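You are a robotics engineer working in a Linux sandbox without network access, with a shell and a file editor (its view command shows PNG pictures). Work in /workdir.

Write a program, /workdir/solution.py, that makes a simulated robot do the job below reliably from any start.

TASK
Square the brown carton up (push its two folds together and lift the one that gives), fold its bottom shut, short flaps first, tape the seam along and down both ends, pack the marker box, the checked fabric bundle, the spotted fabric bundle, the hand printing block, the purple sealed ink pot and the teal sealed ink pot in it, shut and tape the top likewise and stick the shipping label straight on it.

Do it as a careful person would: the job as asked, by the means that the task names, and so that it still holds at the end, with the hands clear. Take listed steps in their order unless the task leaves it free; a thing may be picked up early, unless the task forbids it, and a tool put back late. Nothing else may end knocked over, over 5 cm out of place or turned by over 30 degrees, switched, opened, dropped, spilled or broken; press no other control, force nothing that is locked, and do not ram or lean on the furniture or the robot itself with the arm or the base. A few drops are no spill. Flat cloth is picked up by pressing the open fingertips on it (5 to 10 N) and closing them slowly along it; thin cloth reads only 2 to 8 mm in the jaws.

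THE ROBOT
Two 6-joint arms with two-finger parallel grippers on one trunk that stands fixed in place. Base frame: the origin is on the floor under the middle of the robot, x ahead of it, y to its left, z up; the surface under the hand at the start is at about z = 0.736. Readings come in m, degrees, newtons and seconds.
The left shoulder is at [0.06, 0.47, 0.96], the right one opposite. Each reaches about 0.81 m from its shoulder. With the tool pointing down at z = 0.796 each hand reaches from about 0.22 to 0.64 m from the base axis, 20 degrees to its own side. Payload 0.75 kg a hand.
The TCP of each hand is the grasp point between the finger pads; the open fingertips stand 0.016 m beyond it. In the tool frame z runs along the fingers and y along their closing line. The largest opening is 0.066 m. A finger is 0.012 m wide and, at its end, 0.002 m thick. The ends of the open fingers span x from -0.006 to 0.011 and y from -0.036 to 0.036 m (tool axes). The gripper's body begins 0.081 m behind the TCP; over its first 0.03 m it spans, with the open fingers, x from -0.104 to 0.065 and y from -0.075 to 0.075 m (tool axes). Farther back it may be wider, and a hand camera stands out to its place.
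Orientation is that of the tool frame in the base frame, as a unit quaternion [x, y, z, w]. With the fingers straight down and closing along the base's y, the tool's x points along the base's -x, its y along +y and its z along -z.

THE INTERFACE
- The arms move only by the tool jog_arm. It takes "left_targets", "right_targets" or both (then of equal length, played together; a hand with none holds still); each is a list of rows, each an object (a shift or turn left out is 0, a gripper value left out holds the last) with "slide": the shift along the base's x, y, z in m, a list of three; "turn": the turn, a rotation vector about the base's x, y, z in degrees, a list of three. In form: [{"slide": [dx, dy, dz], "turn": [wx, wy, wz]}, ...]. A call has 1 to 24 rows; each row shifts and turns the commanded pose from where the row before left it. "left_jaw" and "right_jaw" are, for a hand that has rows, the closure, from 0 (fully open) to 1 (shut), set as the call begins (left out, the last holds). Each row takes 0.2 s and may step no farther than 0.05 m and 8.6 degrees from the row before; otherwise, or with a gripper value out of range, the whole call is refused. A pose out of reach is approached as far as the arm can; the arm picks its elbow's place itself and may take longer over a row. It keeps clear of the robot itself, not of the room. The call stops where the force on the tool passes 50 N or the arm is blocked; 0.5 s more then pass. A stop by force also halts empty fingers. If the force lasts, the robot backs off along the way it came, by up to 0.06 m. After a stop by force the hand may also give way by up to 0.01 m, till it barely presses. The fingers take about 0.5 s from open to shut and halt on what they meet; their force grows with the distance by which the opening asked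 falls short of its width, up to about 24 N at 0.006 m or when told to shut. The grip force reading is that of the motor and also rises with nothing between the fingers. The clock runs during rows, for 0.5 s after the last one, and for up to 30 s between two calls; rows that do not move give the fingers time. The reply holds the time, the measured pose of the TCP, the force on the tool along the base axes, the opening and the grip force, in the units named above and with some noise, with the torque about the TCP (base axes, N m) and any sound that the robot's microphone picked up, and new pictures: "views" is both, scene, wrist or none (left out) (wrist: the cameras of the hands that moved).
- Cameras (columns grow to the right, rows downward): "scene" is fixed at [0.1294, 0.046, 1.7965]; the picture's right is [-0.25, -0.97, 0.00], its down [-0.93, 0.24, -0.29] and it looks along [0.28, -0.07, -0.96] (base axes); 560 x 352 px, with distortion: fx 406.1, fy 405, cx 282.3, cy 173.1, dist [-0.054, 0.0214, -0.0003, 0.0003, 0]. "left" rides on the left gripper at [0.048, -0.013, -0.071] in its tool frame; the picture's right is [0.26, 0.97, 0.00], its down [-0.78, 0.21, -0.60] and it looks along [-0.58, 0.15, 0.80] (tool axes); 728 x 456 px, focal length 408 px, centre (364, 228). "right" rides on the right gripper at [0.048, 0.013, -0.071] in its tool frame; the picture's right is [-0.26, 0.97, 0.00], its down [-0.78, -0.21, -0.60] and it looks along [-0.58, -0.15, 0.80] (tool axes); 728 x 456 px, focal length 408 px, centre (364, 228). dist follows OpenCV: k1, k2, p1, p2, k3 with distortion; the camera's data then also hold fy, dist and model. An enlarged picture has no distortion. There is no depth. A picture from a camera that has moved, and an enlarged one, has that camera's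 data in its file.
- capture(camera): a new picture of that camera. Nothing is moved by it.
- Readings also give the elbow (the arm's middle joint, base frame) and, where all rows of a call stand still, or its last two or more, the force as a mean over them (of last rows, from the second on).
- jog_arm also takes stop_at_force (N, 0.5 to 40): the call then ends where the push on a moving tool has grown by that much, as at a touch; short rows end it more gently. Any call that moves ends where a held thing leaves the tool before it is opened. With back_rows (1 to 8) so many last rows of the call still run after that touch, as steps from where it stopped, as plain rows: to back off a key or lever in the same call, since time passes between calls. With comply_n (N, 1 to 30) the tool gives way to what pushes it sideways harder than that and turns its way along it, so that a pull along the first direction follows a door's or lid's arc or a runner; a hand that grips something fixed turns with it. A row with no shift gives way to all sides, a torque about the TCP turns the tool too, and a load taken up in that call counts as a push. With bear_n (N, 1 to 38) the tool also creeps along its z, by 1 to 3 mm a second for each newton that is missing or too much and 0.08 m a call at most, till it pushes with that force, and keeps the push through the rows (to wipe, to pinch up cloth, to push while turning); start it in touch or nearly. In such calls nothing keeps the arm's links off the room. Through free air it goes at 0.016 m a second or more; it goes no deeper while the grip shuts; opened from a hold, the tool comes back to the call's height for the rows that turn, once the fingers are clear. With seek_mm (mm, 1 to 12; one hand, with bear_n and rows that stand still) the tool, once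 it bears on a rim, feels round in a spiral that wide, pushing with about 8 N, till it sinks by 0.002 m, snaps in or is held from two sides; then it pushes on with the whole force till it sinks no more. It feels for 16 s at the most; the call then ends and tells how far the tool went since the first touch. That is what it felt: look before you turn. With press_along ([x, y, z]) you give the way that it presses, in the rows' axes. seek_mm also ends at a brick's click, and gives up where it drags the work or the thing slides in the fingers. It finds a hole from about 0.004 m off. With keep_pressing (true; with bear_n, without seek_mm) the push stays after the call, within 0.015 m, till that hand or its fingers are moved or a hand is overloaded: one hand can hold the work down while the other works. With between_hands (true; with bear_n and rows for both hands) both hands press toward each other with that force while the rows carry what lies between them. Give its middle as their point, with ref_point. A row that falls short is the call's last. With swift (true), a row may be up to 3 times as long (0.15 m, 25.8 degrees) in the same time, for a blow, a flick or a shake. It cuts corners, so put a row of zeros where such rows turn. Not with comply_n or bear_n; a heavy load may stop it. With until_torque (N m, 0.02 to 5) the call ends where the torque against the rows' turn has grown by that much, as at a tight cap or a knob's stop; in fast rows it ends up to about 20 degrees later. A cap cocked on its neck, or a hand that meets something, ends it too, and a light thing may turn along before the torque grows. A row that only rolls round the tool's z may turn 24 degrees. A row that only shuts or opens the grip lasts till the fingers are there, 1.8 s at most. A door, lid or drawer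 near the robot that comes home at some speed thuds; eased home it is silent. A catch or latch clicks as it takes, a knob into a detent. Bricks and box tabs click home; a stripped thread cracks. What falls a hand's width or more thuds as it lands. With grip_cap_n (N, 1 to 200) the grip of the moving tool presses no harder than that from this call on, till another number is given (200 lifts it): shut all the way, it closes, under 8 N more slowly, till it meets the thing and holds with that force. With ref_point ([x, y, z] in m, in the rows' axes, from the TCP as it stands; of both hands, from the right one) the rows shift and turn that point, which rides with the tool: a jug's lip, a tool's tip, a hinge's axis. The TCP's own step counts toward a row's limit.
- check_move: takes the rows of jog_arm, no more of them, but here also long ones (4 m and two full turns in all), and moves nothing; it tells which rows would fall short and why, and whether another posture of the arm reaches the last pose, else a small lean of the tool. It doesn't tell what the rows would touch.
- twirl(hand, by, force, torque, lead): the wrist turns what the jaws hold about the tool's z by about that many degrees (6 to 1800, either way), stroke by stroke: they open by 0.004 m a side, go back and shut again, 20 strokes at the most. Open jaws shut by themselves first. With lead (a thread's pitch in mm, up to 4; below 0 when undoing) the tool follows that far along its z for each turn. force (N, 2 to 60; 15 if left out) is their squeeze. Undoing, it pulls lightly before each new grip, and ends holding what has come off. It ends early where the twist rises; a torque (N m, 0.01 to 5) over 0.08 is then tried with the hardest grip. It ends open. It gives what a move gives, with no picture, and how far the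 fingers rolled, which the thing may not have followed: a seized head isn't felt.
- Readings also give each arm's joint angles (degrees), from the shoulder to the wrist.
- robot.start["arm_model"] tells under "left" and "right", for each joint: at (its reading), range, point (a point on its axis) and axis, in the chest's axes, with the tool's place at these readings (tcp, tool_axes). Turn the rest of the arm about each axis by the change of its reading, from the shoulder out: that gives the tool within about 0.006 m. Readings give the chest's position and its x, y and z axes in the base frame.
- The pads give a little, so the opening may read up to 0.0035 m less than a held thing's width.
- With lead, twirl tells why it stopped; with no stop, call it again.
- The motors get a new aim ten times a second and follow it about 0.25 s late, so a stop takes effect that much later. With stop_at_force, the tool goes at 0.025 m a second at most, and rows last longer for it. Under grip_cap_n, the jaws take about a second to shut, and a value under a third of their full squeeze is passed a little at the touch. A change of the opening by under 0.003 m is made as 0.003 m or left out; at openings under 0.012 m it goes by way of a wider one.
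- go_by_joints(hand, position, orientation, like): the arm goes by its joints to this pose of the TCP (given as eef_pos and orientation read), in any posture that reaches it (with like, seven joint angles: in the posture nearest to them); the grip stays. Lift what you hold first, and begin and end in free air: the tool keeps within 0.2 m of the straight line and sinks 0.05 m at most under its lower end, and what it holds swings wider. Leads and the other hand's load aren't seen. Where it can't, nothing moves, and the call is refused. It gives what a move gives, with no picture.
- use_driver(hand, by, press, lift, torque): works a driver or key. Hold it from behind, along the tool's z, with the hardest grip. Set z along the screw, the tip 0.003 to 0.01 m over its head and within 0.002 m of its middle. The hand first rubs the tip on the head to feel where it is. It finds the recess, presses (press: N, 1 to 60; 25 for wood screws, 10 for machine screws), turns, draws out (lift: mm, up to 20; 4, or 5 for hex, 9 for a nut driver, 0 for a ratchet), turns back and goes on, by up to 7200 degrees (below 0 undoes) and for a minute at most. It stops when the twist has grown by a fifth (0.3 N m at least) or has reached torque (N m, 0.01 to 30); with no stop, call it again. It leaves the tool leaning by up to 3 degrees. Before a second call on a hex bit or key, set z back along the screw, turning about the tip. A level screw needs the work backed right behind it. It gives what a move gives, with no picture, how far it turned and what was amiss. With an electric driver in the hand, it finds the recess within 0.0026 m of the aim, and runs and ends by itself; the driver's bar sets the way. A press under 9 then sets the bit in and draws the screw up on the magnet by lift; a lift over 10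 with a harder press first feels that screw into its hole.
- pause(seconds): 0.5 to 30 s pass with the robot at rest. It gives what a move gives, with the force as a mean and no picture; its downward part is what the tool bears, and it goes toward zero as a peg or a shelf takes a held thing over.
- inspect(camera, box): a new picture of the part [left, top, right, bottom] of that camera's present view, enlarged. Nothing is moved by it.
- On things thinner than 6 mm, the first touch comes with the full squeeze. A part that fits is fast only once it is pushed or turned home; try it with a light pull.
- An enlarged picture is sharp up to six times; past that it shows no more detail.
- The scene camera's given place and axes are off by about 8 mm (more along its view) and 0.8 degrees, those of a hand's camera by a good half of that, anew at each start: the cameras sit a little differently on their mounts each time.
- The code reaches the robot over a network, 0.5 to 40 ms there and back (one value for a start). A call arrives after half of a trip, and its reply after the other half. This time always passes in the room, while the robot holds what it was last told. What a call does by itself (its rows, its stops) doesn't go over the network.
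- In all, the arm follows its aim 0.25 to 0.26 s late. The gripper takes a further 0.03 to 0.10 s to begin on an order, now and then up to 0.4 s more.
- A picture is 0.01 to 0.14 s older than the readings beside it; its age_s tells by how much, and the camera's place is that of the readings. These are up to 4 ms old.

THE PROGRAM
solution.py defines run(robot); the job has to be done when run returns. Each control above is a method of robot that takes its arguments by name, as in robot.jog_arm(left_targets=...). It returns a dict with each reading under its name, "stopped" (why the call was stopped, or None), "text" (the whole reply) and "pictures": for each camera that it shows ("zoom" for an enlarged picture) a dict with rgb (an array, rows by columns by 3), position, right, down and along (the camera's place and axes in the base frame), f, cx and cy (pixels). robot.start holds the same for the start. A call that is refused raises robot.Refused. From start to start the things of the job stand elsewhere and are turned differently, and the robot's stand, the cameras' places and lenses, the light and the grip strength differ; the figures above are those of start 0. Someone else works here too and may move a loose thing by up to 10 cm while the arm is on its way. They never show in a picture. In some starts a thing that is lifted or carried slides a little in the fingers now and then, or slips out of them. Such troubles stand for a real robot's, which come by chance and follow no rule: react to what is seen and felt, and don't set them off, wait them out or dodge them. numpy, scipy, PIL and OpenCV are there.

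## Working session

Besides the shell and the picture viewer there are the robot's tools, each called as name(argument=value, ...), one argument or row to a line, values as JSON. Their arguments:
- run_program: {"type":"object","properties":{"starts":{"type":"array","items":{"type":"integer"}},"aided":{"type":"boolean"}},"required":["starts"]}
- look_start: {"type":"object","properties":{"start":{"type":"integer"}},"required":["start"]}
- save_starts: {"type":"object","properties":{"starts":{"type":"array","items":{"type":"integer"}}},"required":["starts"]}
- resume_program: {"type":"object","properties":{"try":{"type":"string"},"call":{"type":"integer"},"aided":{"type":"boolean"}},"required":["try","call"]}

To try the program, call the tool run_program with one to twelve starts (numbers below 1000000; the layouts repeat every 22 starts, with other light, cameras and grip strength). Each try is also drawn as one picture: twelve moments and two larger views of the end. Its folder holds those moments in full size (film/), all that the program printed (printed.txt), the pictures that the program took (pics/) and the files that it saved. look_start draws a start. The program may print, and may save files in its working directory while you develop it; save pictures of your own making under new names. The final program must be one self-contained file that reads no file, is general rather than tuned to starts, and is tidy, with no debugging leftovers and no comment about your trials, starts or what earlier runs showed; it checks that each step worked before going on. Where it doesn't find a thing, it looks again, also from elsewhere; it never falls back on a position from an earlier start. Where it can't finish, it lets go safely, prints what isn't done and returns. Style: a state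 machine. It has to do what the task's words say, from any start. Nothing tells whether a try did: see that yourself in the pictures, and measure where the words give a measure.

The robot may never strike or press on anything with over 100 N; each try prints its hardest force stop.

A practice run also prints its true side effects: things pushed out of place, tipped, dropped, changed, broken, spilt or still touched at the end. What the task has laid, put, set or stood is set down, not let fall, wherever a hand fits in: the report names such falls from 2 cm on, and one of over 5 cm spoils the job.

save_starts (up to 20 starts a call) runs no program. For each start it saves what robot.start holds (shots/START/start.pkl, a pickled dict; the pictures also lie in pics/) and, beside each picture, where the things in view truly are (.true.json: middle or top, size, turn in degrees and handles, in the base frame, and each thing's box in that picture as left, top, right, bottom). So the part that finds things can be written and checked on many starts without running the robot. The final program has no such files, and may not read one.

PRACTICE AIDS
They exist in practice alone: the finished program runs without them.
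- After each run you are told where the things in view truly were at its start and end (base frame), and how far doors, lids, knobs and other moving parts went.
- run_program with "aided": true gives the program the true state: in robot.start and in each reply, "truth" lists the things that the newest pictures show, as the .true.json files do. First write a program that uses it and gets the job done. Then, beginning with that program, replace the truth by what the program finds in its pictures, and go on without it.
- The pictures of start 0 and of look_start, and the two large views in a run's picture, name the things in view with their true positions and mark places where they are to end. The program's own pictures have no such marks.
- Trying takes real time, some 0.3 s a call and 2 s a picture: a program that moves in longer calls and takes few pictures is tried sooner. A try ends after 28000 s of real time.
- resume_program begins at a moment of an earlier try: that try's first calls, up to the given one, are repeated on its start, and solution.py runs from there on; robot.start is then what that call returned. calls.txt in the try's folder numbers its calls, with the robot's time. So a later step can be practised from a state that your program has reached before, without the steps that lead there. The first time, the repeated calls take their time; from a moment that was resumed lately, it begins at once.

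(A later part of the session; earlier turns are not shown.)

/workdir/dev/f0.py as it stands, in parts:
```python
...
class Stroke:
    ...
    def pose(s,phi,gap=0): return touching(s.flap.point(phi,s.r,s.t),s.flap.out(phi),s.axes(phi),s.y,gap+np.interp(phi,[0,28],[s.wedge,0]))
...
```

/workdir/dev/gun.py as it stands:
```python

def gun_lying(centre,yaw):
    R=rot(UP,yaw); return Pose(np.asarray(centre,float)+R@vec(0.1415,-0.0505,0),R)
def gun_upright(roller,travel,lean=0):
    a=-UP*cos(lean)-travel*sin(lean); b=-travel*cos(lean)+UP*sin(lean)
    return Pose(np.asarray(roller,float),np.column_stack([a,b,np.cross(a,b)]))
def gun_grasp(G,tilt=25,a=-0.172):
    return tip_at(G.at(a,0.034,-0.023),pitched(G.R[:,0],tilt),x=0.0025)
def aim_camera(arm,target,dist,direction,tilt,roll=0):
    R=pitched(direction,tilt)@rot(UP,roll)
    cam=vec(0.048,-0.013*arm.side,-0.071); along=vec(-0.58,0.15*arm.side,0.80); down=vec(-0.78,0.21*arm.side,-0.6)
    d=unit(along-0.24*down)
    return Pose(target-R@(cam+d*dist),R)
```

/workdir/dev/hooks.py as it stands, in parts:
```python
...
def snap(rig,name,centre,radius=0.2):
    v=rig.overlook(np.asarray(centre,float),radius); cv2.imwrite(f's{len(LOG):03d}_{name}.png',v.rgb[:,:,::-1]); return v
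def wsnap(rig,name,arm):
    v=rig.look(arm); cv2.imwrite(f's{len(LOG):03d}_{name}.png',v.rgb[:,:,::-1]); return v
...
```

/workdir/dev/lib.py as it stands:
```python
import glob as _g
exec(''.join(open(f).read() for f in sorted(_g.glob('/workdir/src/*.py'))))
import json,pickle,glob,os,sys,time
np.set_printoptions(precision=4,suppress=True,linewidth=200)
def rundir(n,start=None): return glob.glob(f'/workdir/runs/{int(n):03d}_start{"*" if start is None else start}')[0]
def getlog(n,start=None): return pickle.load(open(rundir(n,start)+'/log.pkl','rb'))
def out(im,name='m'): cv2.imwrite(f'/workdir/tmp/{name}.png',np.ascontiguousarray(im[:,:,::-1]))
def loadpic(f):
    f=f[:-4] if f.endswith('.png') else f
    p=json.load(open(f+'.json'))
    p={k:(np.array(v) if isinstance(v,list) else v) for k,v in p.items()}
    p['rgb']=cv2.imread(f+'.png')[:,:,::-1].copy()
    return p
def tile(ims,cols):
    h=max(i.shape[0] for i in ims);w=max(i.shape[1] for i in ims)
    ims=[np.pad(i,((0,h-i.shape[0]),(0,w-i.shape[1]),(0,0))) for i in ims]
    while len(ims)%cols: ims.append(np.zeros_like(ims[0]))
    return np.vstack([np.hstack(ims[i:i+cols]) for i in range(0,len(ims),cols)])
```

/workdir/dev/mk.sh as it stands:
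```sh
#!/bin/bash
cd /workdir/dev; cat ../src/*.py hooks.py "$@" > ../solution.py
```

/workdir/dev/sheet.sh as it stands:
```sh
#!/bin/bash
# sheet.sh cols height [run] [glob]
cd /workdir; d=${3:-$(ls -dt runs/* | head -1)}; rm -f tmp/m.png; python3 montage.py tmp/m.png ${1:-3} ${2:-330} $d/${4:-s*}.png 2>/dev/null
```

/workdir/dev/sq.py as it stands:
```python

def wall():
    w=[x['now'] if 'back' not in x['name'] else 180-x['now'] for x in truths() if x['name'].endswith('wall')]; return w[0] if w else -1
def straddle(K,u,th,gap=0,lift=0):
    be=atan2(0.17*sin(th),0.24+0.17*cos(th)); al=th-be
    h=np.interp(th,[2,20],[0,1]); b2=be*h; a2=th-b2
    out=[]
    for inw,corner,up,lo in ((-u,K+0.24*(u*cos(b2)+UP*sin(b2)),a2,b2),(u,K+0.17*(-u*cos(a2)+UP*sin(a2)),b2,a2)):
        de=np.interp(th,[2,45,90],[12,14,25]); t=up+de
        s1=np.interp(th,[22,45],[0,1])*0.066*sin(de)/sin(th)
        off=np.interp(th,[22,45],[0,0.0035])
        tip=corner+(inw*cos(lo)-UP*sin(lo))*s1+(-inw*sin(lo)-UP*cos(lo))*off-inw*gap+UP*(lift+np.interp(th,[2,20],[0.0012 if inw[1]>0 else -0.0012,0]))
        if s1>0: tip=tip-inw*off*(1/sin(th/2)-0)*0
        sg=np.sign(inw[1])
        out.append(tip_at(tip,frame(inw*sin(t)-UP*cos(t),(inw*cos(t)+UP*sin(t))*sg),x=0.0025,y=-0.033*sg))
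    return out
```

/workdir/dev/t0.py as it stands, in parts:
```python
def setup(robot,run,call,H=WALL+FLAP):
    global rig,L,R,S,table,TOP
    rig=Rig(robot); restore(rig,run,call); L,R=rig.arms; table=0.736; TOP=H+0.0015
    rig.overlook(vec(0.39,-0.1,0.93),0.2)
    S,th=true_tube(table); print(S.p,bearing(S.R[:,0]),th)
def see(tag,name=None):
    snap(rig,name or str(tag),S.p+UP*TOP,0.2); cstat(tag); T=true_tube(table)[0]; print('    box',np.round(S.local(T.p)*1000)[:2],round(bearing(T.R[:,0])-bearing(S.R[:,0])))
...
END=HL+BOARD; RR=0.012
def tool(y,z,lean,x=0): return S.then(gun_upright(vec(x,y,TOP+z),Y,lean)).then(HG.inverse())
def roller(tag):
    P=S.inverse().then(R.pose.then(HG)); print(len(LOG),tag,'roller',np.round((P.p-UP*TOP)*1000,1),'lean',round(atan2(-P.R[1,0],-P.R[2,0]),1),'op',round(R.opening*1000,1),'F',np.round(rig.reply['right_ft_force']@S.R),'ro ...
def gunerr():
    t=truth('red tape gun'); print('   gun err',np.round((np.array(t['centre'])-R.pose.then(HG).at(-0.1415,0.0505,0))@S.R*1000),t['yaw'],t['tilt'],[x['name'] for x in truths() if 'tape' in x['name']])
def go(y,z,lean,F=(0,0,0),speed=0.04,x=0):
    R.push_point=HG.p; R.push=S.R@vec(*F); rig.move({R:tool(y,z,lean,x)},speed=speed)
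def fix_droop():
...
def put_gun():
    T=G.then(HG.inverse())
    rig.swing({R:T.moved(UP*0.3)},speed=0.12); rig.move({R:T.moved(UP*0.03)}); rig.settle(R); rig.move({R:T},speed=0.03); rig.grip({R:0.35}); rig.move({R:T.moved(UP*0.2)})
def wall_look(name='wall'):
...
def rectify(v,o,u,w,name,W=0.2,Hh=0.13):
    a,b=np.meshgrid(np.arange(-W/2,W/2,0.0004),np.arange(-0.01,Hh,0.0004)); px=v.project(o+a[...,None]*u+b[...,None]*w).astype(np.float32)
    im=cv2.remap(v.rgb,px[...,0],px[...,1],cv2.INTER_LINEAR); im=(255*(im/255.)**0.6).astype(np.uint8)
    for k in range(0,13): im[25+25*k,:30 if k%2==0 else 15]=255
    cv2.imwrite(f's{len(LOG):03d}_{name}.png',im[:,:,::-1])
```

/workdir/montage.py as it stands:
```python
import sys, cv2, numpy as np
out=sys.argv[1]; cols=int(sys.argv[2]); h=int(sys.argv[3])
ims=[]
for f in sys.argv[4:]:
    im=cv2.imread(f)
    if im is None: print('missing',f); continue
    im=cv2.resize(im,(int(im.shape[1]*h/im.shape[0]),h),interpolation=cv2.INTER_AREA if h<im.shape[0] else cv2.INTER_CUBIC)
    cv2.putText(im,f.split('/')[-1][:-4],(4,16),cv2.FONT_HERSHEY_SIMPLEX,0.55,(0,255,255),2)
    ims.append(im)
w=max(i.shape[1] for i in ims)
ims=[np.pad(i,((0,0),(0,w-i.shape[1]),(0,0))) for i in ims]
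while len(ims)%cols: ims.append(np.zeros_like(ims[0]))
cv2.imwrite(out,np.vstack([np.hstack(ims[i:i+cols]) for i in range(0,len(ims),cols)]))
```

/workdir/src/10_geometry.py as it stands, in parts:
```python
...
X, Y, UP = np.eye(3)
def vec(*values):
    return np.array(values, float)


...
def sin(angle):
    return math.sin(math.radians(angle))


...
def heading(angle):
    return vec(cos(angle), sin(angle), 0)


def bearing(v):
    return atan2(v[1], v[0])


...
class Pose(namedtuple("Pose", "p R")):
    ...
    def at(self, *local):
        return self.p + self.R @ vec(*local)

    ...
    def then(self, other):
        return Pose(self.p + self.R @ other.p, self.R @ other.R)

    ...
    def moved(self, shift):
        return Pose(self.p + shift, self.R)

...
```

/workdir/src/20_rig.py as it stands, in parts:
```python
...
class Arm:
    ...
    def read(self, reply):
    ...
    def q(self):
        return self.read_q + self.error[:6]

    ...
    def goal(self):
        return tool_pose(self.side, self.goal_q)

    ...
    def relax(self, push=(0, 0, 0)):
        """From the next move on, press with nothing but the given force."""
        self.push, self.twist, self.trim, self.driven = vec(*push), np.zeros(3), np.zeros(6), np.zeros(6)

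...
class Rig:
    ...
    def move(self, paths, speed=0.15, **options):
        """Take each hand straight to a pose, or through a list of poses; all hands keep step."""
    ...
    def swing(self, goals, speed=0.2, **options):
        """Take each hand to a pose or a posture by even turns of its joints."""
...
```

```bash
cd /workdir/dev; python3 - <<'EOF'
s=open('t0.py').read()
s=s.replace("def tool(y,z,lean,x=0): return S.then(gun_upright(vec(x,y,TOP+z),Y,lean))","def tool(y,z,lean,x=0,skew=0): return S.then(gun_upright(vec(x,y+0.024*sin(skew),TOP+z),heading(90+skew),lean))")
s=s.replace("speed=0.04,x=0):","speed=0.04,x=0,skew=0):").replace("tool(y,z,lean,x)}","tool(y,z,lean,x,skew)}")
s=s.replace("'op',round(R.opening*1000,1),'F'","'op',round(R.opening*1000,1),'q2',round(R.q[2]),'F'")
open('t0.py','w').write(s)
EOF
cat > t3.py <<'EOF'

def ripped(): return 'rip' in (rig.reply.get('heard') or '')
def main(robot):
    setup(robot,59,253)
    Y1=END+RR; sk=20
    go(0.115,0.02,0); go(Y1+0.006,0.02,55,skew=sk); roller('over'); go(Y1+0.004,-0.011,55,skew=sk); roller('down')
    for z in (-0.011,-0.02,-0.03,-0.04,-0.05,-0.06):
        for f in (4,5.5):
            go(Y1,z,55,(0,-f,0),skew=sk); roller(f'z {z} f {f}')
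            if ripped(): break
    see('far'); gunerr()
    for l in (48,41,34): go(Y1,-0.055,l,(0,-3,0),skew=sk); roller('cut')
    go(Y1+0.015,-0.05,30,skew=sk); go(Y1+0.015,0.03,25,skew=sk); go(0.05,0.12,0,speed=0.1); go(-0.1,0.12,0,speed=0.1); roller('away')
    L.relax(); rig.move({L:L.goal.moved(S.R@vec(0,0.05,0.05))},speed=0.05)
    put_gun()
    P=aim_camera(L,S.at(0,END,TOP-0.04),0.22,heading(bearing(-S.R[:,1])+5),25); rig.swing({L:P},jaws={L:0}); v=wsnap(rig,'lw',L); rectify(v,S.at(0,END,TOP),S.R[:,0],-UP,'lwr')
    P=aim_camera(R,S.at(0,-END,TOP-0.03),0.2,heading(bearing(S.R[:,1])-25),25); rig.swing({R:P},jaws={R:0}); v=wsnap(rig,'rw',R); rectify(v,S.at(0,-END,TOP),S.R[:,0],-UP,'rwr')
    see('done')
EOF
./mk.sh sq.py b0.py f0.py gun.py t0.py t3.py
```

```text
(no output)
```

resume_program(
  try="059_start0",
  call=253,
  aided=true,
)

```text
start 0: the program ran to its end; ended at 347 s after 39 calls; force stops 0; side effects: none; picture: runs/061_start0/film.png
truly, at the start (base frame, m): brown carton middle [0.433, 0.046, 0.738], turned -90.0 degrees; marker box middle [0.609, 0.271, 0.746], turned -94.0 degrees; brown carton inside top [0.388, 0.047, 0.824], turned -90.0 degrees; checked fabric bundle middle [0.354, 0.337, 0.752], turned -85.0 degrees; spotted fabric bundle middle [0.499, 0.336, 0.752], turned -85.0 degrees; hand printing block middle [0.509, 0.236, 0.757], turned -82.0 degrees; sealed ink pot middle [0.329, 0.237, 0.756], turned -70.0 degrees; sealed ink pot middle [0.419, 0.237, 0.756], turned -70.0 degrees; shipping label middle [0.425, -0.494, 0.811], turned -90.0 degrees; brown carton back bottom flap middle [0.338, -0.123, 0.747], turned to 0.0 degrees (shut 90.0, open 0.0); brown carton front bottom flap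 middle [0.339, 0.047, 0.738], turned to 0.0 degrees (shut 90.0, open 0.0); brown carton left bottom flap middle [0.343, 0.082, 0.744], turned to 0.0 degrees (shut 90.0, open 0.0); brown carton back wall middle [0.432, -0.123, 0.747], turned to 178.0 degrees (shut 90.0, open 0.0); tissue paper pack middle [0.555, 0.531, 0.751], turned -88.0 degrees; brown carton left wall middle [0.433, 0.082, 0.744], turned to 2.0 degrees (shut 90.0, open 0.0); brown carton back top flap middle [0.526, -0.124, 0.747], turned to 0.0 degrees (shut 90.0, open 0.0)
truly, at the end (base frame, m): brown carton middle [0.314, -0.131, 0.872], turned -79.0 degrees; marker box middle [0.609, 0.271, 0.746], turned -94.0 degrees; brown carton inside top [0.399, -0.115, 0.917], turned -79.0 degrees; checked fabric bundle middle [0.354, 0.337, 0.752], turned -85.0 degrees; spotted fabric bundle middle [0.499, 0.336, 0.752], turned -85.0 degrees; hand printing block middle [0.509, 0.236, 0.757], turned -82.0 degrees; sealed ink pot middle [0.329, 0.237, 0.756], turned -70.0 degrees; sealed ink pot middle [0.419, 0.237, 0.756], turned -70.0 degrees; shipping label middle [0.425, -0.494, 0.811], turned -90.0 degrees; brown carton right bottom flap middle [0.413, -0.191, 0.919], turned to 89.9 degrees (shut 90.0, open 0.0); brown carton left wall middle [0.376, 0.006, 0.872], turned to 90.7 degrees (shut 90.0, open 0.0); brown carton right wall middle [0.422, -0.233, 0.872], turned to 90.7 degrees (shut 90.0, open 0.0); brown carton left bottom flap middle [0.385, -0.036, 0.919], turned to 89.9 degrees (shut 90.0, open 0.0); brown carton front bottom flap middle [0.356, -0.123, 0.923], turned to 90.2 degrees (shut 90.0, open 0.0); brown carton back bottom flap middle [0.441, -0.104, 0.923], turned to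 90.2 degrees (shut 90.0, open 0.0); brown carton left top flap middle [0.376, 0.007, 0.782], turned to -1.3 degrees (shut 90.0, open 0.0)
truly, parts that move: brown carton back bottom flap turns from 90 (shut) to 0 (open) degrees: 0 at the start, 0 to 90.3 on the way, 90.2 at the end; brown carton front bottom flap turns from 90 (shut) to 0 (open) degrees: 0 at the start, 0 to 90.3 on the way, 90.2 at the end; brown carton left bottom flap turns from 90 (shut) to 0 (open) degrees: 0 at the start, 0 to 90 on the way, 89.9 at the end; brown carton back wall turns from 90 (shut) to 0 (open) degrees: 178 at the start, 89.3 to 178 on the way, 89.3 at the end; brown carton left wall turns from 90 (shut) to 0 (open) degrees: 2 at the start, 2 to 90.7 on the way, 90.7 at the end; brown carton back top flap turns from 90 (shut) to 0 (open) degrees: 0 at the start, 0 to 0 on the way, 0 at the end; brown carton left top flap turns from 90 (shut) to 0 (open) degrees: -1.3 at the start, -1.3 to -1.3 on the way, -1.3 at the end; brown carton right wall turns from 90 (shut) to 0 (open) degrees: 90.7 at the start, 90.7 to 90.7 on the way, 90.7 at the end
[ 0.4    -0.1134  0.736 ] 11.0 90.7
259 over roller [  1.8 154.5  17.3] lean 51.2 op 21.9 q2 55 F [ -7. -19.  -6.] roll Nm -0.26 
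260 down roller [  2.6 153.5 -10.9] lean 51.5 op 21.9 q2 59 F [-0.  2.  0.] roll Nm -0.08 
261 z -0.011 f 4 roller [  7.  140.9 -14.4] lean 53.4 op 21.9 q2 60 F [ 8. 26. -9.] roll Nm -0.33 
262 z -0.011 f 5.5 roller [  6.9 140.2 -13.5] lean 53.4 op 21.9 q2 60 F [ 7. 26. -8.] roll Nm -0.51 
263 z -0.02 f 4 roller [  7.2 139.6 -17.3] lean 53.5 op 21.9 q2 61 F [-1. -0. -0.] roll Nm -0.24 
264 z -0.02 f 5.5 roller [  6.9 139.1 -18. ] lean 53.7 op 21.9 q2 61 F [-2.  1. -1.] roll Nm -0.40 
265 z -0.03 f 4 roller [  7.2 139.2 -27.6] lean 53.6 op 21.9 q2 62 F [0. 2. 1.] roll Nm -0.23 
266 z -0.03 f 5.5 roller [  7.1 138.5 -28.3] lean 53.7 op 21.9 q2 62 F [ 0.  0. -1.] roll Nm -0.42 
267 z -0.04 f 4 roller [  7.1 138.4 -37.3] lean 53.8 op 22.1 q2 62 F [-0.  4.  1.] roll Nm -0.18 
268 z -0.04 f 5.5 roller [  7.2 138.4 -39.1] lean 53.9 op 22.1 q2 63 F [-1.  3.  1.] roll Nm -0.41 
269 z -0.05 f 4 roller [  6.7 137.6 -47. ] lean 53.9 op 22.1 q2 63 F [-1.  3.  0.] roll Nm -0.20 
270 z -0.05 f 5.5 roller [  7.6 137.6 -48.5] lean 54.0 op 22.1 q2 63 F [-1. -0.  0.] roll Nm -0.41 
271 z -0.06 f 4 roller [  8.  137.2 -57.7] lean 54.3 op 22.1 q2 64 F [-1. -1.  1.] roll Nm -0.18 
272 z -0.06 f 5.5 roller [  7.8 136.8 -59. ] lean 54.2 op 22.3 q2 64 F [ 0.  8. -0.] roll Nm -0.39 
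273 far th 90.7 [0.315, -0.131, 0.872] -79.0 90 lb=90 bb=90 fb=90 lt=-1
    box [0. 0.] 0
   gun err [ 0. -3. -1.] -55.0 92 ['red tape gun']
274 NOTE heard: snap
274 cut roller [  6.9 137.7 -58.2] lean 47.4 op 22.3 q2 69 F [  7.  22. -10.] roll Nm -0.11 snap
275 cut roller [  5.5 140.6 -57.5] lean 40.1 op 22.3 q2 74 F [ 6. 21. -8.] roll Nm -0.25 
276 cut roller [  3.9 144.5 -52.5] lean 33.0 op 22.3 q2 79 F [ 7. 20. -6.] roll Nm -0.21 
280 away roller [  2.8 -99.6 119.9] lean -0.1 op 22.3 q2 109 F [9. 8. 0.] roll Nm -0.14 
284 STOPPED stopped in row 7 (right hand): the held thing left the tool; the commanded pose is now the measured one
284 NOTE heard: thud
292 done th 90.7 [0.314, -0.131, 0.872] -79.0 90 rb=90 lb=90 fb=90 bb=90 lt=-1
    box [-1.  0.] 0
```

```bash
cd /workdir/dev; ./sheet.sh 3 330
```

```text
(no output)
```

View /workdir/tmp/m.png

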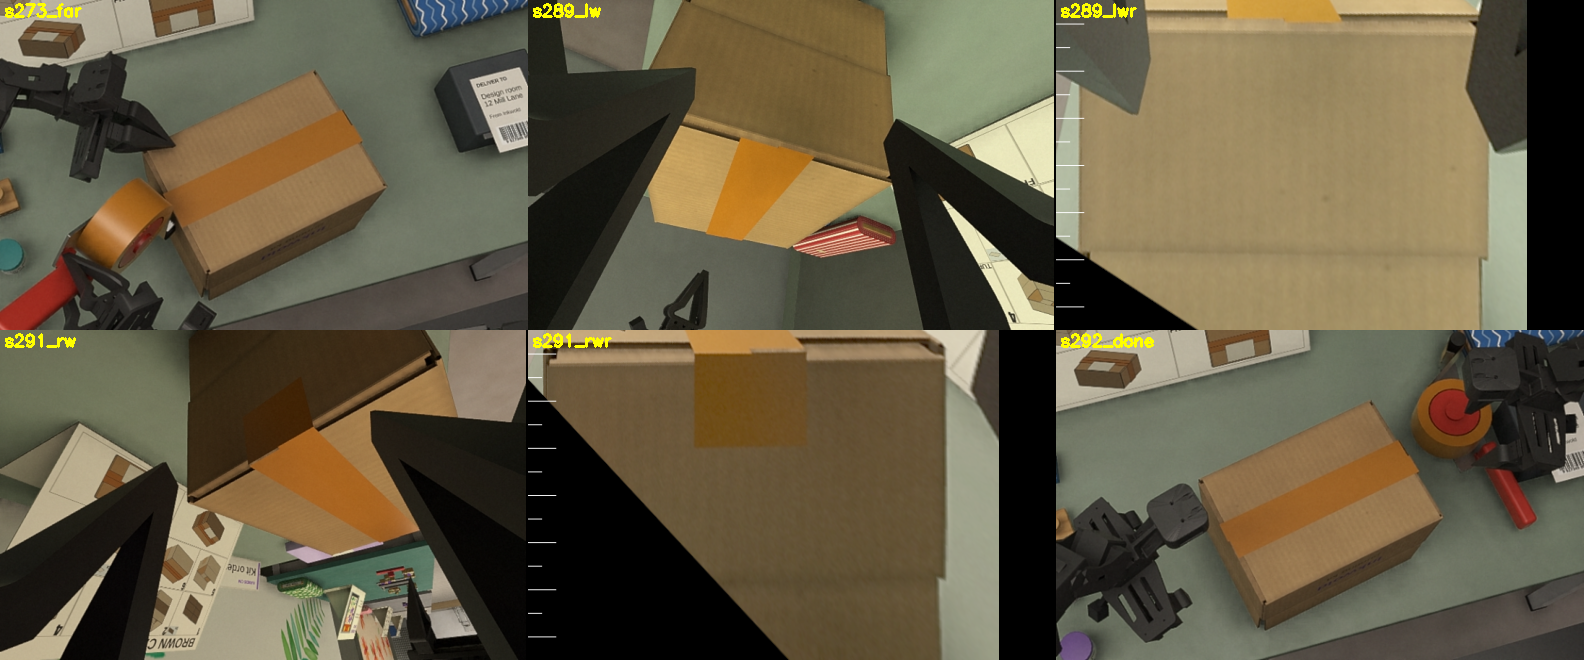

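```bash
cd /workdir; ls runs/061_start0/film; sed -n 280,286p runs/061_start0/calls.txt; cd dev; python3 -c "
exec(open('lib.py').read())
l=getlog(61)
for e in l[279:286]: print(e['n'],e['r']['right_eef_pos'],e['r']['right_opening'],e['r']['right_grip_force'],e['r']['right_ft_torque'])
fs=sorted(glob.glob('/workdir/runs/061_start0/film/*'))[5:11]
out(tile([cv2.resize(cv2.imread(f)[:260,260:,::-1],None,fx=1.6,fy=1.6) for f in fs],3))"
```

```text
00_274s.png
01_289s.png
02_289s.png
03_289s.png
04_289s.png
05_305s.png
06_305s.png
07_321s.png
08_321s.png
09_340s.png
10_340s.png
11_347s.png
280 321.3 s jog_arm
281 323.4 s jog_arm
282 327.6 s jog_arm
283 331.5 s jog_arm
284 333.9 s jog_arm
285 338.2 s jog_arm
286 339.5 s jog_arm
280 [0.4251, -0.2418, 1.2171] 0.0223 24.3 [-0.04, -0.04, -0.19]
281 [0.425, -0.2416, 1.2167] 0.0223 24.0 [-0.07, 0.01, -0.19]
282 [0.455, -0.3343, 1.1277] 0.0219 23.4 [-0.27, -0.23, 0.18]
283 [0.431, -0.359, 1.069] 0.0219 23.9 [-0.07, -0.01, 0.01]
284 [0.4345, -0.3583, 0.8777] 0.0 19.3 [0.03, 0.16, -0.05]
285 [0.4338, -0.3566, 0.7738] 0.0 19.1 [-0.07, 0.23, -0.05]
286 [0.4322, -0.3561, 0.7721] 0.0428 0.0 [-0.16, 0.22, 0.05]
```

View /workdir/tmp/m.png

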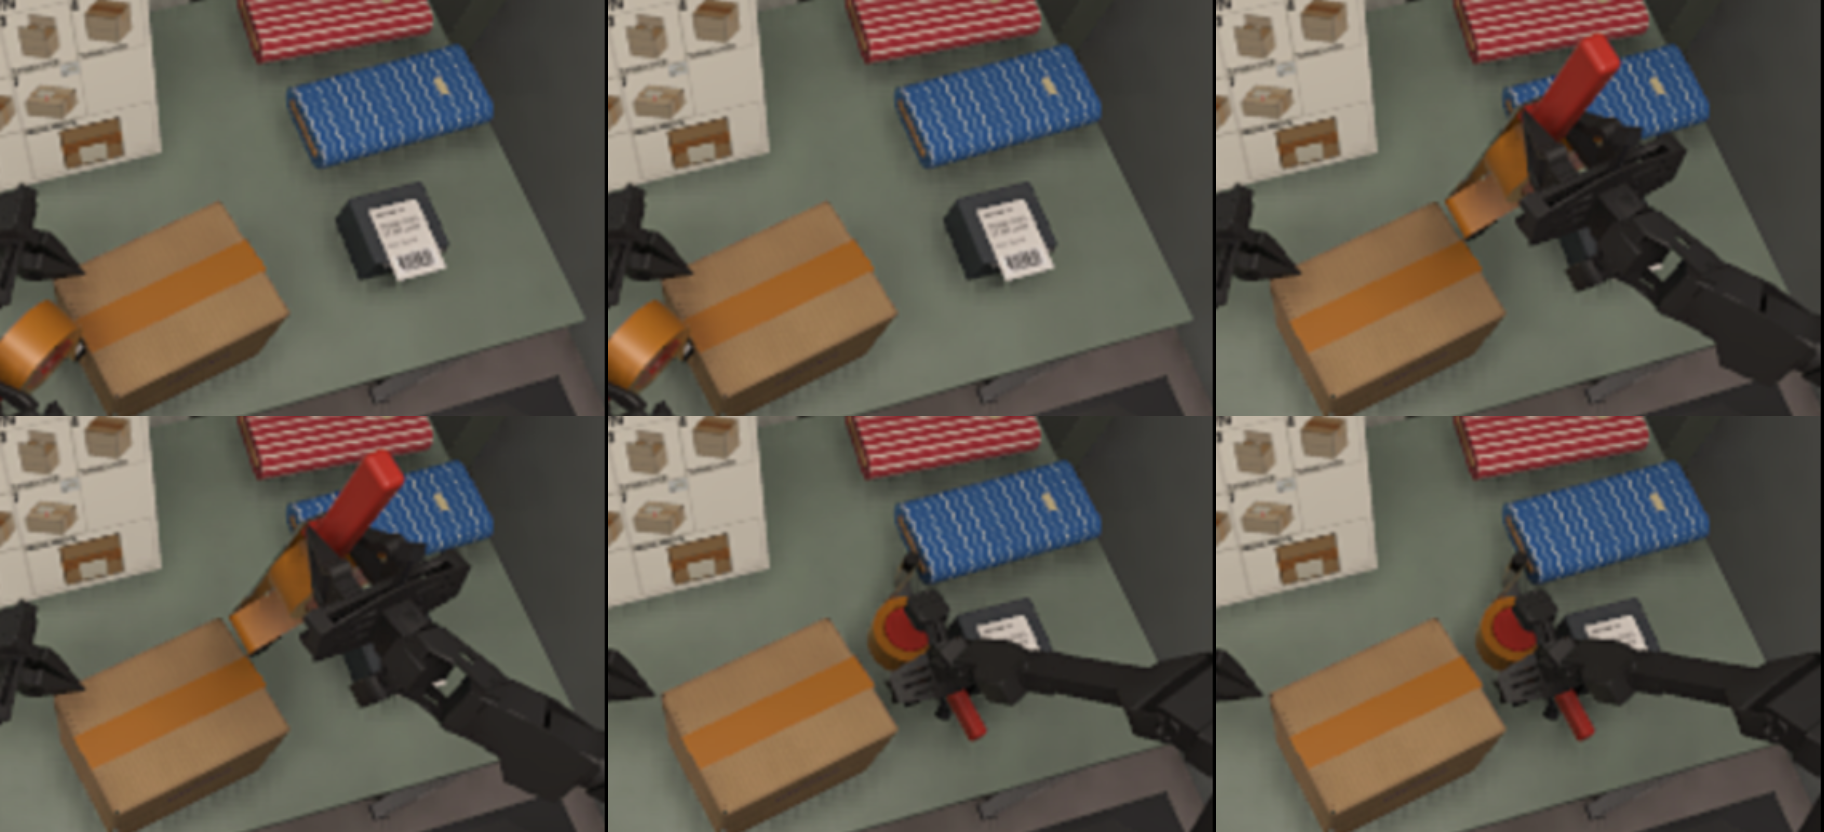

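```bash
cd /workdir/dev; python3 - <<'EOF'
s=open('t3.py').read()
a=s.index("    setup("); b=s.index("    see('far')")
s=s[:a]+'''    setup(robot,61,260)
    Y1=END+RR; sk=20
    for z in (-0.011,-0.03,-0.05):
        for f in (5.5,7,8.5):
            go(Y1,z,55,(0,-f,0),skew=sk); roller(f'z {z} f {f}')
            if ripped(): break
'''+s[b:]
s=s.replace("for l in (48,41,34): go(Y1,-0.055,l,(0,-3,0),skew=sk); roller('cut')","go(Y1,-0.045,40,(0,-2,0),skew=sk); roller('cut')").replace("    put_gun()\n","    snap(rig,'g',R.pose.p); gunerr(); put_gun()\n")
open('t3.py','w').write(s)
s=open('t0.py').read()
s=s.replace("rig.swing({R:T.moved(UP*0.3)},speed=0.12); rig.move","rig.swing({R:T.moved(UP*0.3)},speed=0.12); wsnap(rig,'flat',R); gunerr(); rig.move")
open('t0.py','w').write(s)
EOF
./mk.sh sq.py b0.py f0.py gun.py t0.py t3.py
```

```text
(no output)
```

resume_program(
  try="061_start0",
  call=260,
  aided=true,
)

```text
start 0: the program ran to its end; ended at 343 s after 33 calls; force stops 0; side effects: none; picture: runs/062_start0/film.png
truly, at the start (base frame, m): brown carton middle [0.433, 0.046, 0.738], turned -90.0 degrees; marker box middle [0.609, 0.271, 0.746], turned -94.0 degrees; brown carton inside top [0.388, 0.047, 0.824], turned -90.0 degrees; checked fabric bundle middle [0.354, 0.337, 0.752], turned -85.0 degrees; spotted fabric bundle middle [0.499, 0.336, 0.752], turned -85.0 degrees; hand printing block middle [0.509, 0.236, 0.757], turned -82.0 degrees; sealed ink pot middle [0.329, 0.237, 0.756], turned -70.0 degrees; sealed ink pot middle [0.419, 0.237, 0.756], turned -70.0 degrees; shipping label middle [0.425, -0.494, 0.811], turned -90.0 degrees; brown carton back bottom flap middle [0.338, -0.123, 0.747], turned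 to 0.0 degrees (shut 90.0, open 0.0); brown carton front bottom flap middle [0.339, 0.047, 0.738], turned to 0.0 degrees (shut 90.0, open 0.0); brown carton left bottom flap middle [0.343, 0.082, 0.744], turned to 0.0 degrees (shut 90.0, open 0.0); brown carton back wall middle [0.432, -0.123, 0.747], turned to 178.0 degrees (shut 90.0, open 0.0); tissue paper pack middle [0.555, 0.531, 0.751], turned -88.0 degrees; brown carton left wall middle [0.433, 0.082, 0.744], turned to 2.0 degrees (shut 90.0, open 0.0); brown carton back top flap middle [0.526, -0.124, 0.747], turned to 0.0 degrees (shut 90.0, open 0.0)
truly, at the end (base frame, m): brown carton middle [0.314, -0.131, 0.872], turned -79.0 degrees; marker box middle [0.609, 0.271, 0.746], turned -94.0 degrees; brown carton inside top [0.399, -0.115, 0.917], turned -79.0 degrees; checked fabric bundle middle [0.354, 0.337, 0.752], turned -85.0 degrees; spotted fabric bundle middle [0.499, 0.336, 0.752], turned -85.0 degrees; hand printing block middle [0.509, 0.236, 0.757], turned -82.0 degrees; sealed ink pot middle [0.329, 0.237, 0.756], turned -70.0 degrees; sealed ink pot middle [0.419, 0.237, 0.756], turned -70.0 degrees; shipping label middle [0.425, -0.494, 0.811], turned -90.0 degrees; brown carton right bottom flap middle [0.413, -0.191, 0.919], turned to 89.9 degrees (shut 90.0, open 0.0); brown carton right wall middle [0.422, -0.233, 0.872], turned to 90.7 degrees (shut 90.0, open 0.0); brown carton left wall middle [0.376, 0.006, 0.872], turned to 90.7 degrees (shut 90.0, open 0.0); brown carton left bottom flap middle [0.385, -0.036, 0.919], turned to 89.9 degrees (shut 90.0, open 0.0); brown carton front bottom flap middle [0.357, -0.123, 0.923], turned to 90.2 degrees (shut 90.0, open 0.0); brown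 carton back bottom flap middle [0.442, -0.104, 0.923], turned to 90.2 degrees (shut 90.0, open 0.0); brown carton right top flap middle [0.422, -0.234, 0.782], turned to -1.2 degrees (shut 90.0, open 0.0)
truly, parts that move: brown carton back bottom flap turns from 90 (shut) to 0 (open) degrees: 0 at the start, 0 to 90.2 on the way, 90.2 at the end; brown carton front bottom flap turns from 90 (shut) to 0 (open) degrees: 0 at the start, 0 to 90.3 on the way, 90.2 at the end; brown carton left bottom flap turns from 90 (shut) to 0 (open) degrees: 0 at the start, 0 to 90 on the way, 89.9 at the end; brown carton back wall turns from 90 (shut) to 0 (open) degrees: 178 at the start, 89.3 to 178 on the way, 89.3 at the end; brown carton left wall turns from 90 (shut) to 0 (open) degrees: 2 at the start, 2 to 90.7 on the way, 90.7 at the end; brown carton back top flap turns from 90 (shut) to 0 (open) degrees: 0 at the start, 0 to 0.9 on the way, 0.9 at the end; brown carton left top flap turns from 90 (shut) to 0 (open) degrees: -1.3 at the start, -1.3 to -1.3 on the way, -1.3 at the end; brown carton right wall turns from 90 (shut) to 0 (open) degrees: 90.7 at the start, 90.7 to 90.7 on the way, 90.7 at the end
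[ 0.4    -0.1134  0.736 ] 11.0 90.7
264 z -0.011 f 5.5 roller [  7.6 137.1 -13.1] lean 54.2 op 22.3 q2 60 F [ 6. 23. -8.] roll Nm -0.39 
265 z -0.011 f 7 roller [  7.5 135.9 -12.3] lean 54.4 op 22.3 q2 61 F [ 6. 20. -8.] roll Nm -0.56 
266 z -0.011 f 8.5 roller [ 10.6 131.2 -11. ] lean 54.9 op 22.8 q2 61 F [ 6. 26. -8.] roll Nm -0.67 rip
267 z -0.03 f 5.5 roller [ 11.  129.8 -24.7] lean 55.3 op 22.8 q2 62 F [ 0.  3. -1.] roll Nm -0.17 
268 z -0.03 f 7 roller [ 11.8 130.  -25.9] lean 55.4 op 22.8 q2 62 F [1. 6. 1.] roll Nm -0.42 
269 z -0.03 f 8.5 roller [ 11.6 129.3 -27.4] lean 55.5 op 23.0 q2 63 F [-2. -1. -1.] roll Nm -0.60 
270 z -0.05 f 5.5 roller [ 12.4 128.5 -46.9] lean 55.6 op 23.0 q2 63 F [-0. -0. -0.] roll Nm -0.15 
271 z -0.05 f 7 roller [ 12.9 128.4 -47.1] lean 55.6 op 23.0 q2 63 F [-1.  5. -1.] roll Nm -0.33 
272 z -0.05 f 8.5 roller [ 12.8 127.1 -48.7] lean 56.0 op 23.1 q2 64 F [-3. -2. -1.] roll Nm -0.52 
273 far th 90.7 [0.315, -0.131, 0.872] -79.0 90 lb=90 bb=90 fb=90 lt=-1
    box [0. 0.] 0
   gun err [-1. -1. -3.] -56.0 93 ['red tape gun']
274 NOTE heard: snap
274 cut roller [  7.3 136.7 -46.9] lean 39.5 op 23.1 q2 74 F [ 8. 19. -9.] roll Nm 0.01 snap
278 away roller [   5.3 -102.   121.3] lean 0.1 op 23.1 q2 109 F [9. 7. 1.] roll Nm 0.03 
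   gun err [-1.  3. -4.] 65.0 94 ['red tape gun']
   gun err [7. 2. 1.] 3.0 9 ['red tape gun']
293 done th 90.7 [0.314, -0.131, 0.872] -79.0 90 rb=90 lb=90 fb=90 bb=90 rt=-1
    box [-1.  0.] 0
```

```bash
cd /workdir/dev; ./sheet.sh 4 250
```

```text
(no output)
```

View /workdir/tmp/m.png

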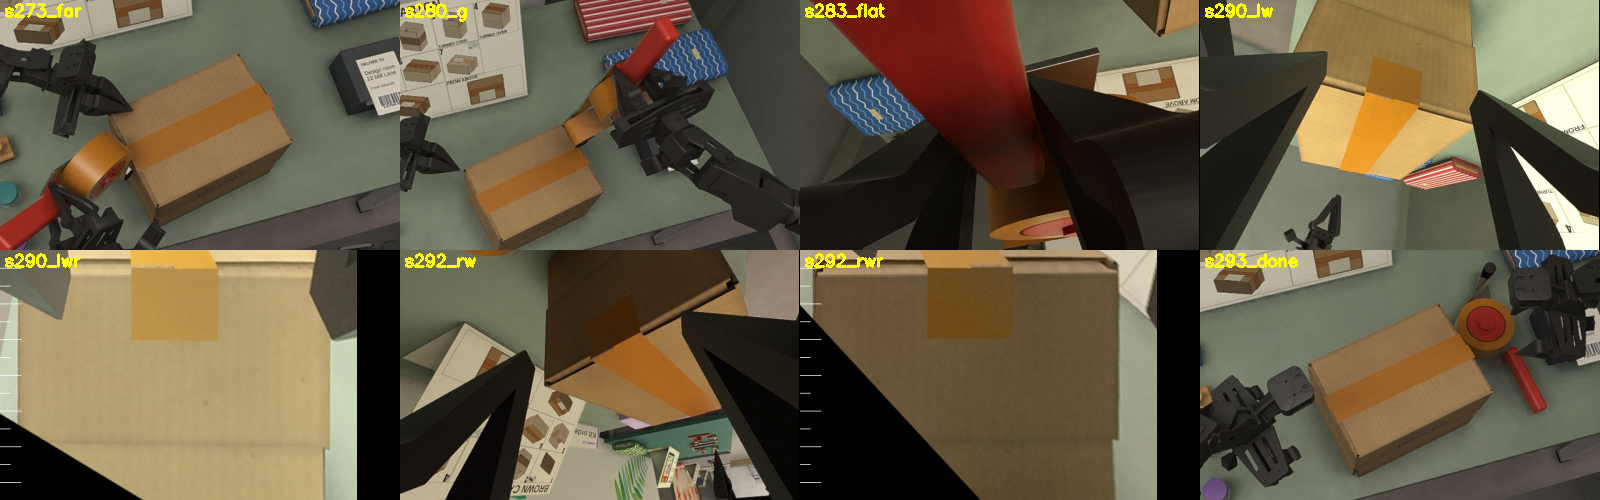

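```bash
cd /workdir; cat src/30_calibration.py dev/c1.py
```

```text
# ------------------------------------------------------------- calibration
# The joints' zeros and the cameras' mounts are off. They are found by matching features between pictures
# taken in many postures and adjusting the errors and the features' places until all pictures agree.

PARKED = vec(-15, -32, 112, 0, 100, -15)
SURVEY = np.array([
    (-9, 14, 120, 77, 86, -42), (-4, 2, 143, 104, 63, -46), (-14, -16, 131, 91, 54, 63), (-9, -1, 125, 105, 50, 69),
    (31, 24, 50, 43, 93, 77), (22, 36, 33, 45, 107, 78), (62, -4, 92, -28, 63, 138), (61, -5, 146, -101, 52, 37),
    (36, 45, 27, -16, 111, -37), (49, 23, 47, -20, 96, -109), (69, -2, 98, -75, 71, -126),
    (62, -13, 131, -98, 40, -118), (25, -10, 105, 0, 70, 0), (5, 0, 100, 10, 100, -20)], float)
ERROR_SPREAD = np.r_[np.tile([4.0] * 5 + [2.0] + [0.004] * 3 + [0.4] * 3, 2), [0.008] * 3 + [0.8] * 3]


class Shot:
    """A picture's features, and how its camera's pose follows from the errors (left arm, right arm, scene)."""

    def __init__(self, picture, arm=None):
        self.picture, self.stated = picture, stated_pose(picture)
        self.side, self.q = (arm.side, arm.read_q) if arm else (0, None)
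        self.columns = {1: slice(0, 12), -1: slice(12, 24), 0: slice(24, 30)}[self.side]
        grey = cv2.cvtColor(picture["rgb"], cv2.COLOR_RGB2GRAY)
        grey = cv2.convertScaleAbs(grey, alpha=220 / max(np.percentile(grey, 99), 60))
        lit = cv2.erode(cv2.morphologyEx(grey, cv2.MORPH_CLOSE, np.ones((15, 15), np.uint8)), np.ones((9, 9), np.uint8))
        points, marks = cv2.SIFT_create(1500, contrastThreshold=0.025).detectAndCompute(grey, np.uint8(lit > 50))
        pixels = np.array([point.pt for point in points]).reshape(-1, 2) + 0.25
        self.xy = (pixels - vec(picture["cx"], picture["cy"])) / picture["f"]
        self.marks = np.sqrt(marks / marks.sum(1, keepdims=True)) if len(points) else np.zeros((0, 128))

    def pose(self, errors):
        if self.side:
            return hand_camera(self.side, self.q, self.stated, errors[self.columns])
        return scene_camera(self.stated, errors[self.columns])

    def slopes(self, errors):
        """How the camera shifts and turns (in radians) with each error."""
        slopes, degree = np.zeros((6, 30)), math.radians(1)
        if self.side:
            tool, axes, points = linkage(self.side, self.q + errors[self.columns][:6])
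            none = np.zeros((3, 3))
            slopes[:, self.columns] = np.block([[np.cross(axes, self.pose(errors).p - points).T * degree, tool.R, none],
                                                [axes.T * degree, none, tool.R * degree]])
        else:
            slopes[:, self.columns] = np.diag([1, 1, 1, degree, degree, degree])
        return slopes

    def rays(self, errors):
        rays = np.c_[self.xy, np.ones(len(self.xy))] @ self.pose(errors).R.T
        return rays / np.linalg.norm(rays, axis=1, keepdims=True)

    def view(self, errors):
        return View(self.picture, self.pose(errors))


def matches(a, b, errors):
    """Pairs of features that look alike and fit one relative pose of the two cameras."""
    if min(len(a.xy), len(b.xy)) < 10 or a.side == b.side == 0:
        return []
    likeness = a.marks @ b.marks.T
    best = np.argpartition(-likeness, 1, axis=1)[:, :2]
    gaps = np.sqrt(np.maximum(2 - 2 * np.take_along_axis(likeness, best, 1), 0))
    mutual = likeness.argmax(0)[best[:, 0]] == np.arange(len(best))
    i = np.flatnonzero(mutual & (gaps[:, 0] < 0.75 * gaps[:, 1]))
    j = best[i, 0]
    across = np.cross(a.rays(errors)[i], b.rays(errors)[j])
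    near = np.abs(across @ (a.pose(errors).p - b.pose(errors).p)) < 0.1 * np.linalg.norm(across, axis=1)
    i, j = i[near], j[near]
    if len(i) < 10:
        return []
    fitting = cv2.findEssentialMat(a.xy[i], b.xy[j], np.eye(3), cv2.RANSAC, 0.999, 0.0025)[1]
    if fitting is None or np.count_nonzero(fitting) < 10:
        return []
    return zip(i[fitting.ravel() > 0], j[fitting.ravel() > 0])


def landmarks(shots, errors):
    """Places of features seen in several shots, and their sightings as rows (shot, landmark, x, y)."""
    first = np.cumsum([0] + [len(shot.xy) for shot in shots])
    links = np.array([(first[m] + i, first[n] + j) for m, a in enumerate(shots) for n, b in enumerate(shots[:m])
                      for i, j in matches(a, b, errors)]).reshape(-1, 2)
    graph = sparse.coo_matrix((np.ones(len(links)), links.T), shape=(first[-1], first[-1]))
    group = sparse.csgraph.connected_components(graph, directed=False)[1]
    owner = np.repeat(np.arange(len(shots)), np.diff(first))
    xy, rays = np.vstack([shot.xy for shot in shots]), np.vstack([shot.rays(errors) for shot in shots])
    eyes = np.array([shot.pose(errors).p for shot in shots])[owner]
    places, sightings = [], []
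    for label in np.flatnonzero(np.bincount(group) >= 3):
        members = np.flatnonzero(group == label)
        across = np.eye(3) - rays[members, :, None] * rays[members, None, :]
        if len(set(owner[members])) < len(members) or np.linalg.eigvalsh(across.sum(0))[0] < 0.02:
            continue
        place = np.linalg.solve(across.sum(0), np.einsum("nij,nj->i", across, eyes[members]))
        if 0.2 < place[0] < 1.3 and 0.6 < place[2] < 1.4:
            sightings += [(owner[k], len(places), *xy[k]) for k in members]
            places.append(place)
    return np.array(places), np.array(sightings).reshape(-1, 4)


def adjust(shots):
    """The errors that make the shots agree, and the number of well fitting sightings in each shot."""
    errors = np.zeros(30)
    places, sightings = landmarks(shots, errors)
    if len(places) < 30:
        return errors, np.zeros(len(shots))
    shot_of, place_of = sightings[:, :2].astype(int).T
    sharpness = np.array([min(shot.picture["f"], 700) for shot in shots])[shot_of]
    for step in range(30):
        poses = [shot.pose(errors) for shot in shots]
        axes = np.array([pose.R for pose in poses])[shot_of]
        offset = places[place_of] - np.array([pose.p for pose in poses])[shot_of]
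        seen = np.einsum("nji,nj->ni", axes, offset)
        depth = np.maximum(seen[:, 2:], 0.03)
        miss = (seen[:, :2] / depth - sightings[:, 2:]) * sharpness[:, None]
        weight = 1 / (1 + (miss ** 2).sum(1) / max(1.2, 40 * 0.75 ** step) ** 2)
        lens = np.concatenate([np.broadcast_to(np.eye(2), (len(seen), 2, 2)), -(seen[:, :2] / depth)[..., None]], 2)
        by_place = np.einsum("nab,ncb->nac", lens, axes) * (sharpness[:, None] / depth)[..., None]
        by_pose = np.concatenate([-by_place, np.cross(by_place, offset[:, None])], 2)
        by_error = by_pose @ np.array([shot.slopes(errors) for shot in shots])[shot_of]
        slopes = np.concatenate([by_place, by_error, miss[..., None]], 2)
        own = np.zeros((len(places), 3, 34))
        np.add.at(own, place_of, np.einsum("n,nai,naj->nij", weight, by_place, slopes))
        solved = np.linalg.solve(own[:, :, :3] + 10 * np.eye(3), own[:, :, 3:])
        reduced = (np.einsum("n,nai,naj->ij", weight, by_error, slopes[..., 3:], optimize=True)
                   - np.einsum("pai,paj->ij", own[:, :, 3:33], solved))
        prior = 4 / ERROR_SPREAD ** 2
        change = -np.linalg.solve(reduced[:, :30] + np.diag(prior), reduced[:, 30] + prior * errors)
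        errors = errors + change
        places = places - solved[:, :, 30] - solved[:, :, :30] @ change
    return errors, np.bincount(shot_of[np.linalg.norm(miss, axis=1) < 2], minlength=len(shots))


def survey(rig, postures):
    """Shots from both hands in the given postures, then from the scene camera with the arms parked."""
    shots = []
    for q in postures:
        rig.swing({arm: q for arm in rig.arms})
        rig.hold(*rig.arms, rows=2, views="wrist")
        shots += [Shot(rig.reply["pictures"][arm.name], arm) for arm in rig.arms]
    rig.swing({arm: PARKED for arm in rig.arms})
    for centre in ((0.77, 0.1, 0.86), (0.77, -0.1, 0.86), (0.55, 0.32, 0.75), (0.38, 0.32, 0.75), (0.43, -0.05, 0.75),
                   (0.45, -0.45, 0.78), (0.7, -0.55, 0.78), (0.87, 0.48, 0.78)):
        shots.append(Shot(rig.enlarge(vec(*centre), 0.13)))
    return shots

def main(robot):
    rig=Rig(robot)
    for a in rig.arms: rig.go_by_joints(a,PARKED)
    shots=survey(rig,SURVEY)
    t=time.time(); errors,counts=adjust(shots)
    print(time.time()-t,counts); print(errors.reshape(-1,6))
    pickle.dump([(s.picture,s.side,s.q) for s in shots],open('shots.pkl','wb')); pickle.dump(errors,open('errors.pkl','wb'))
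    rig.left.error,rig.right.error,rig.scene_error=errors[:12],errors[12:24],errors[24:]
    for a in rig.arms: a.goal_q=a.goal_q+a.error[:6]
    for z in (0.95,0.9,0.93):
        rig.move({a:Pose(vec(0.4,a.side*(z-0.7),z),pitched(-a.side*Y,25)) for a in rig.arms}); show(rig,'mv')
        rig.settle(*rig.arms); show(rig,'st')
```

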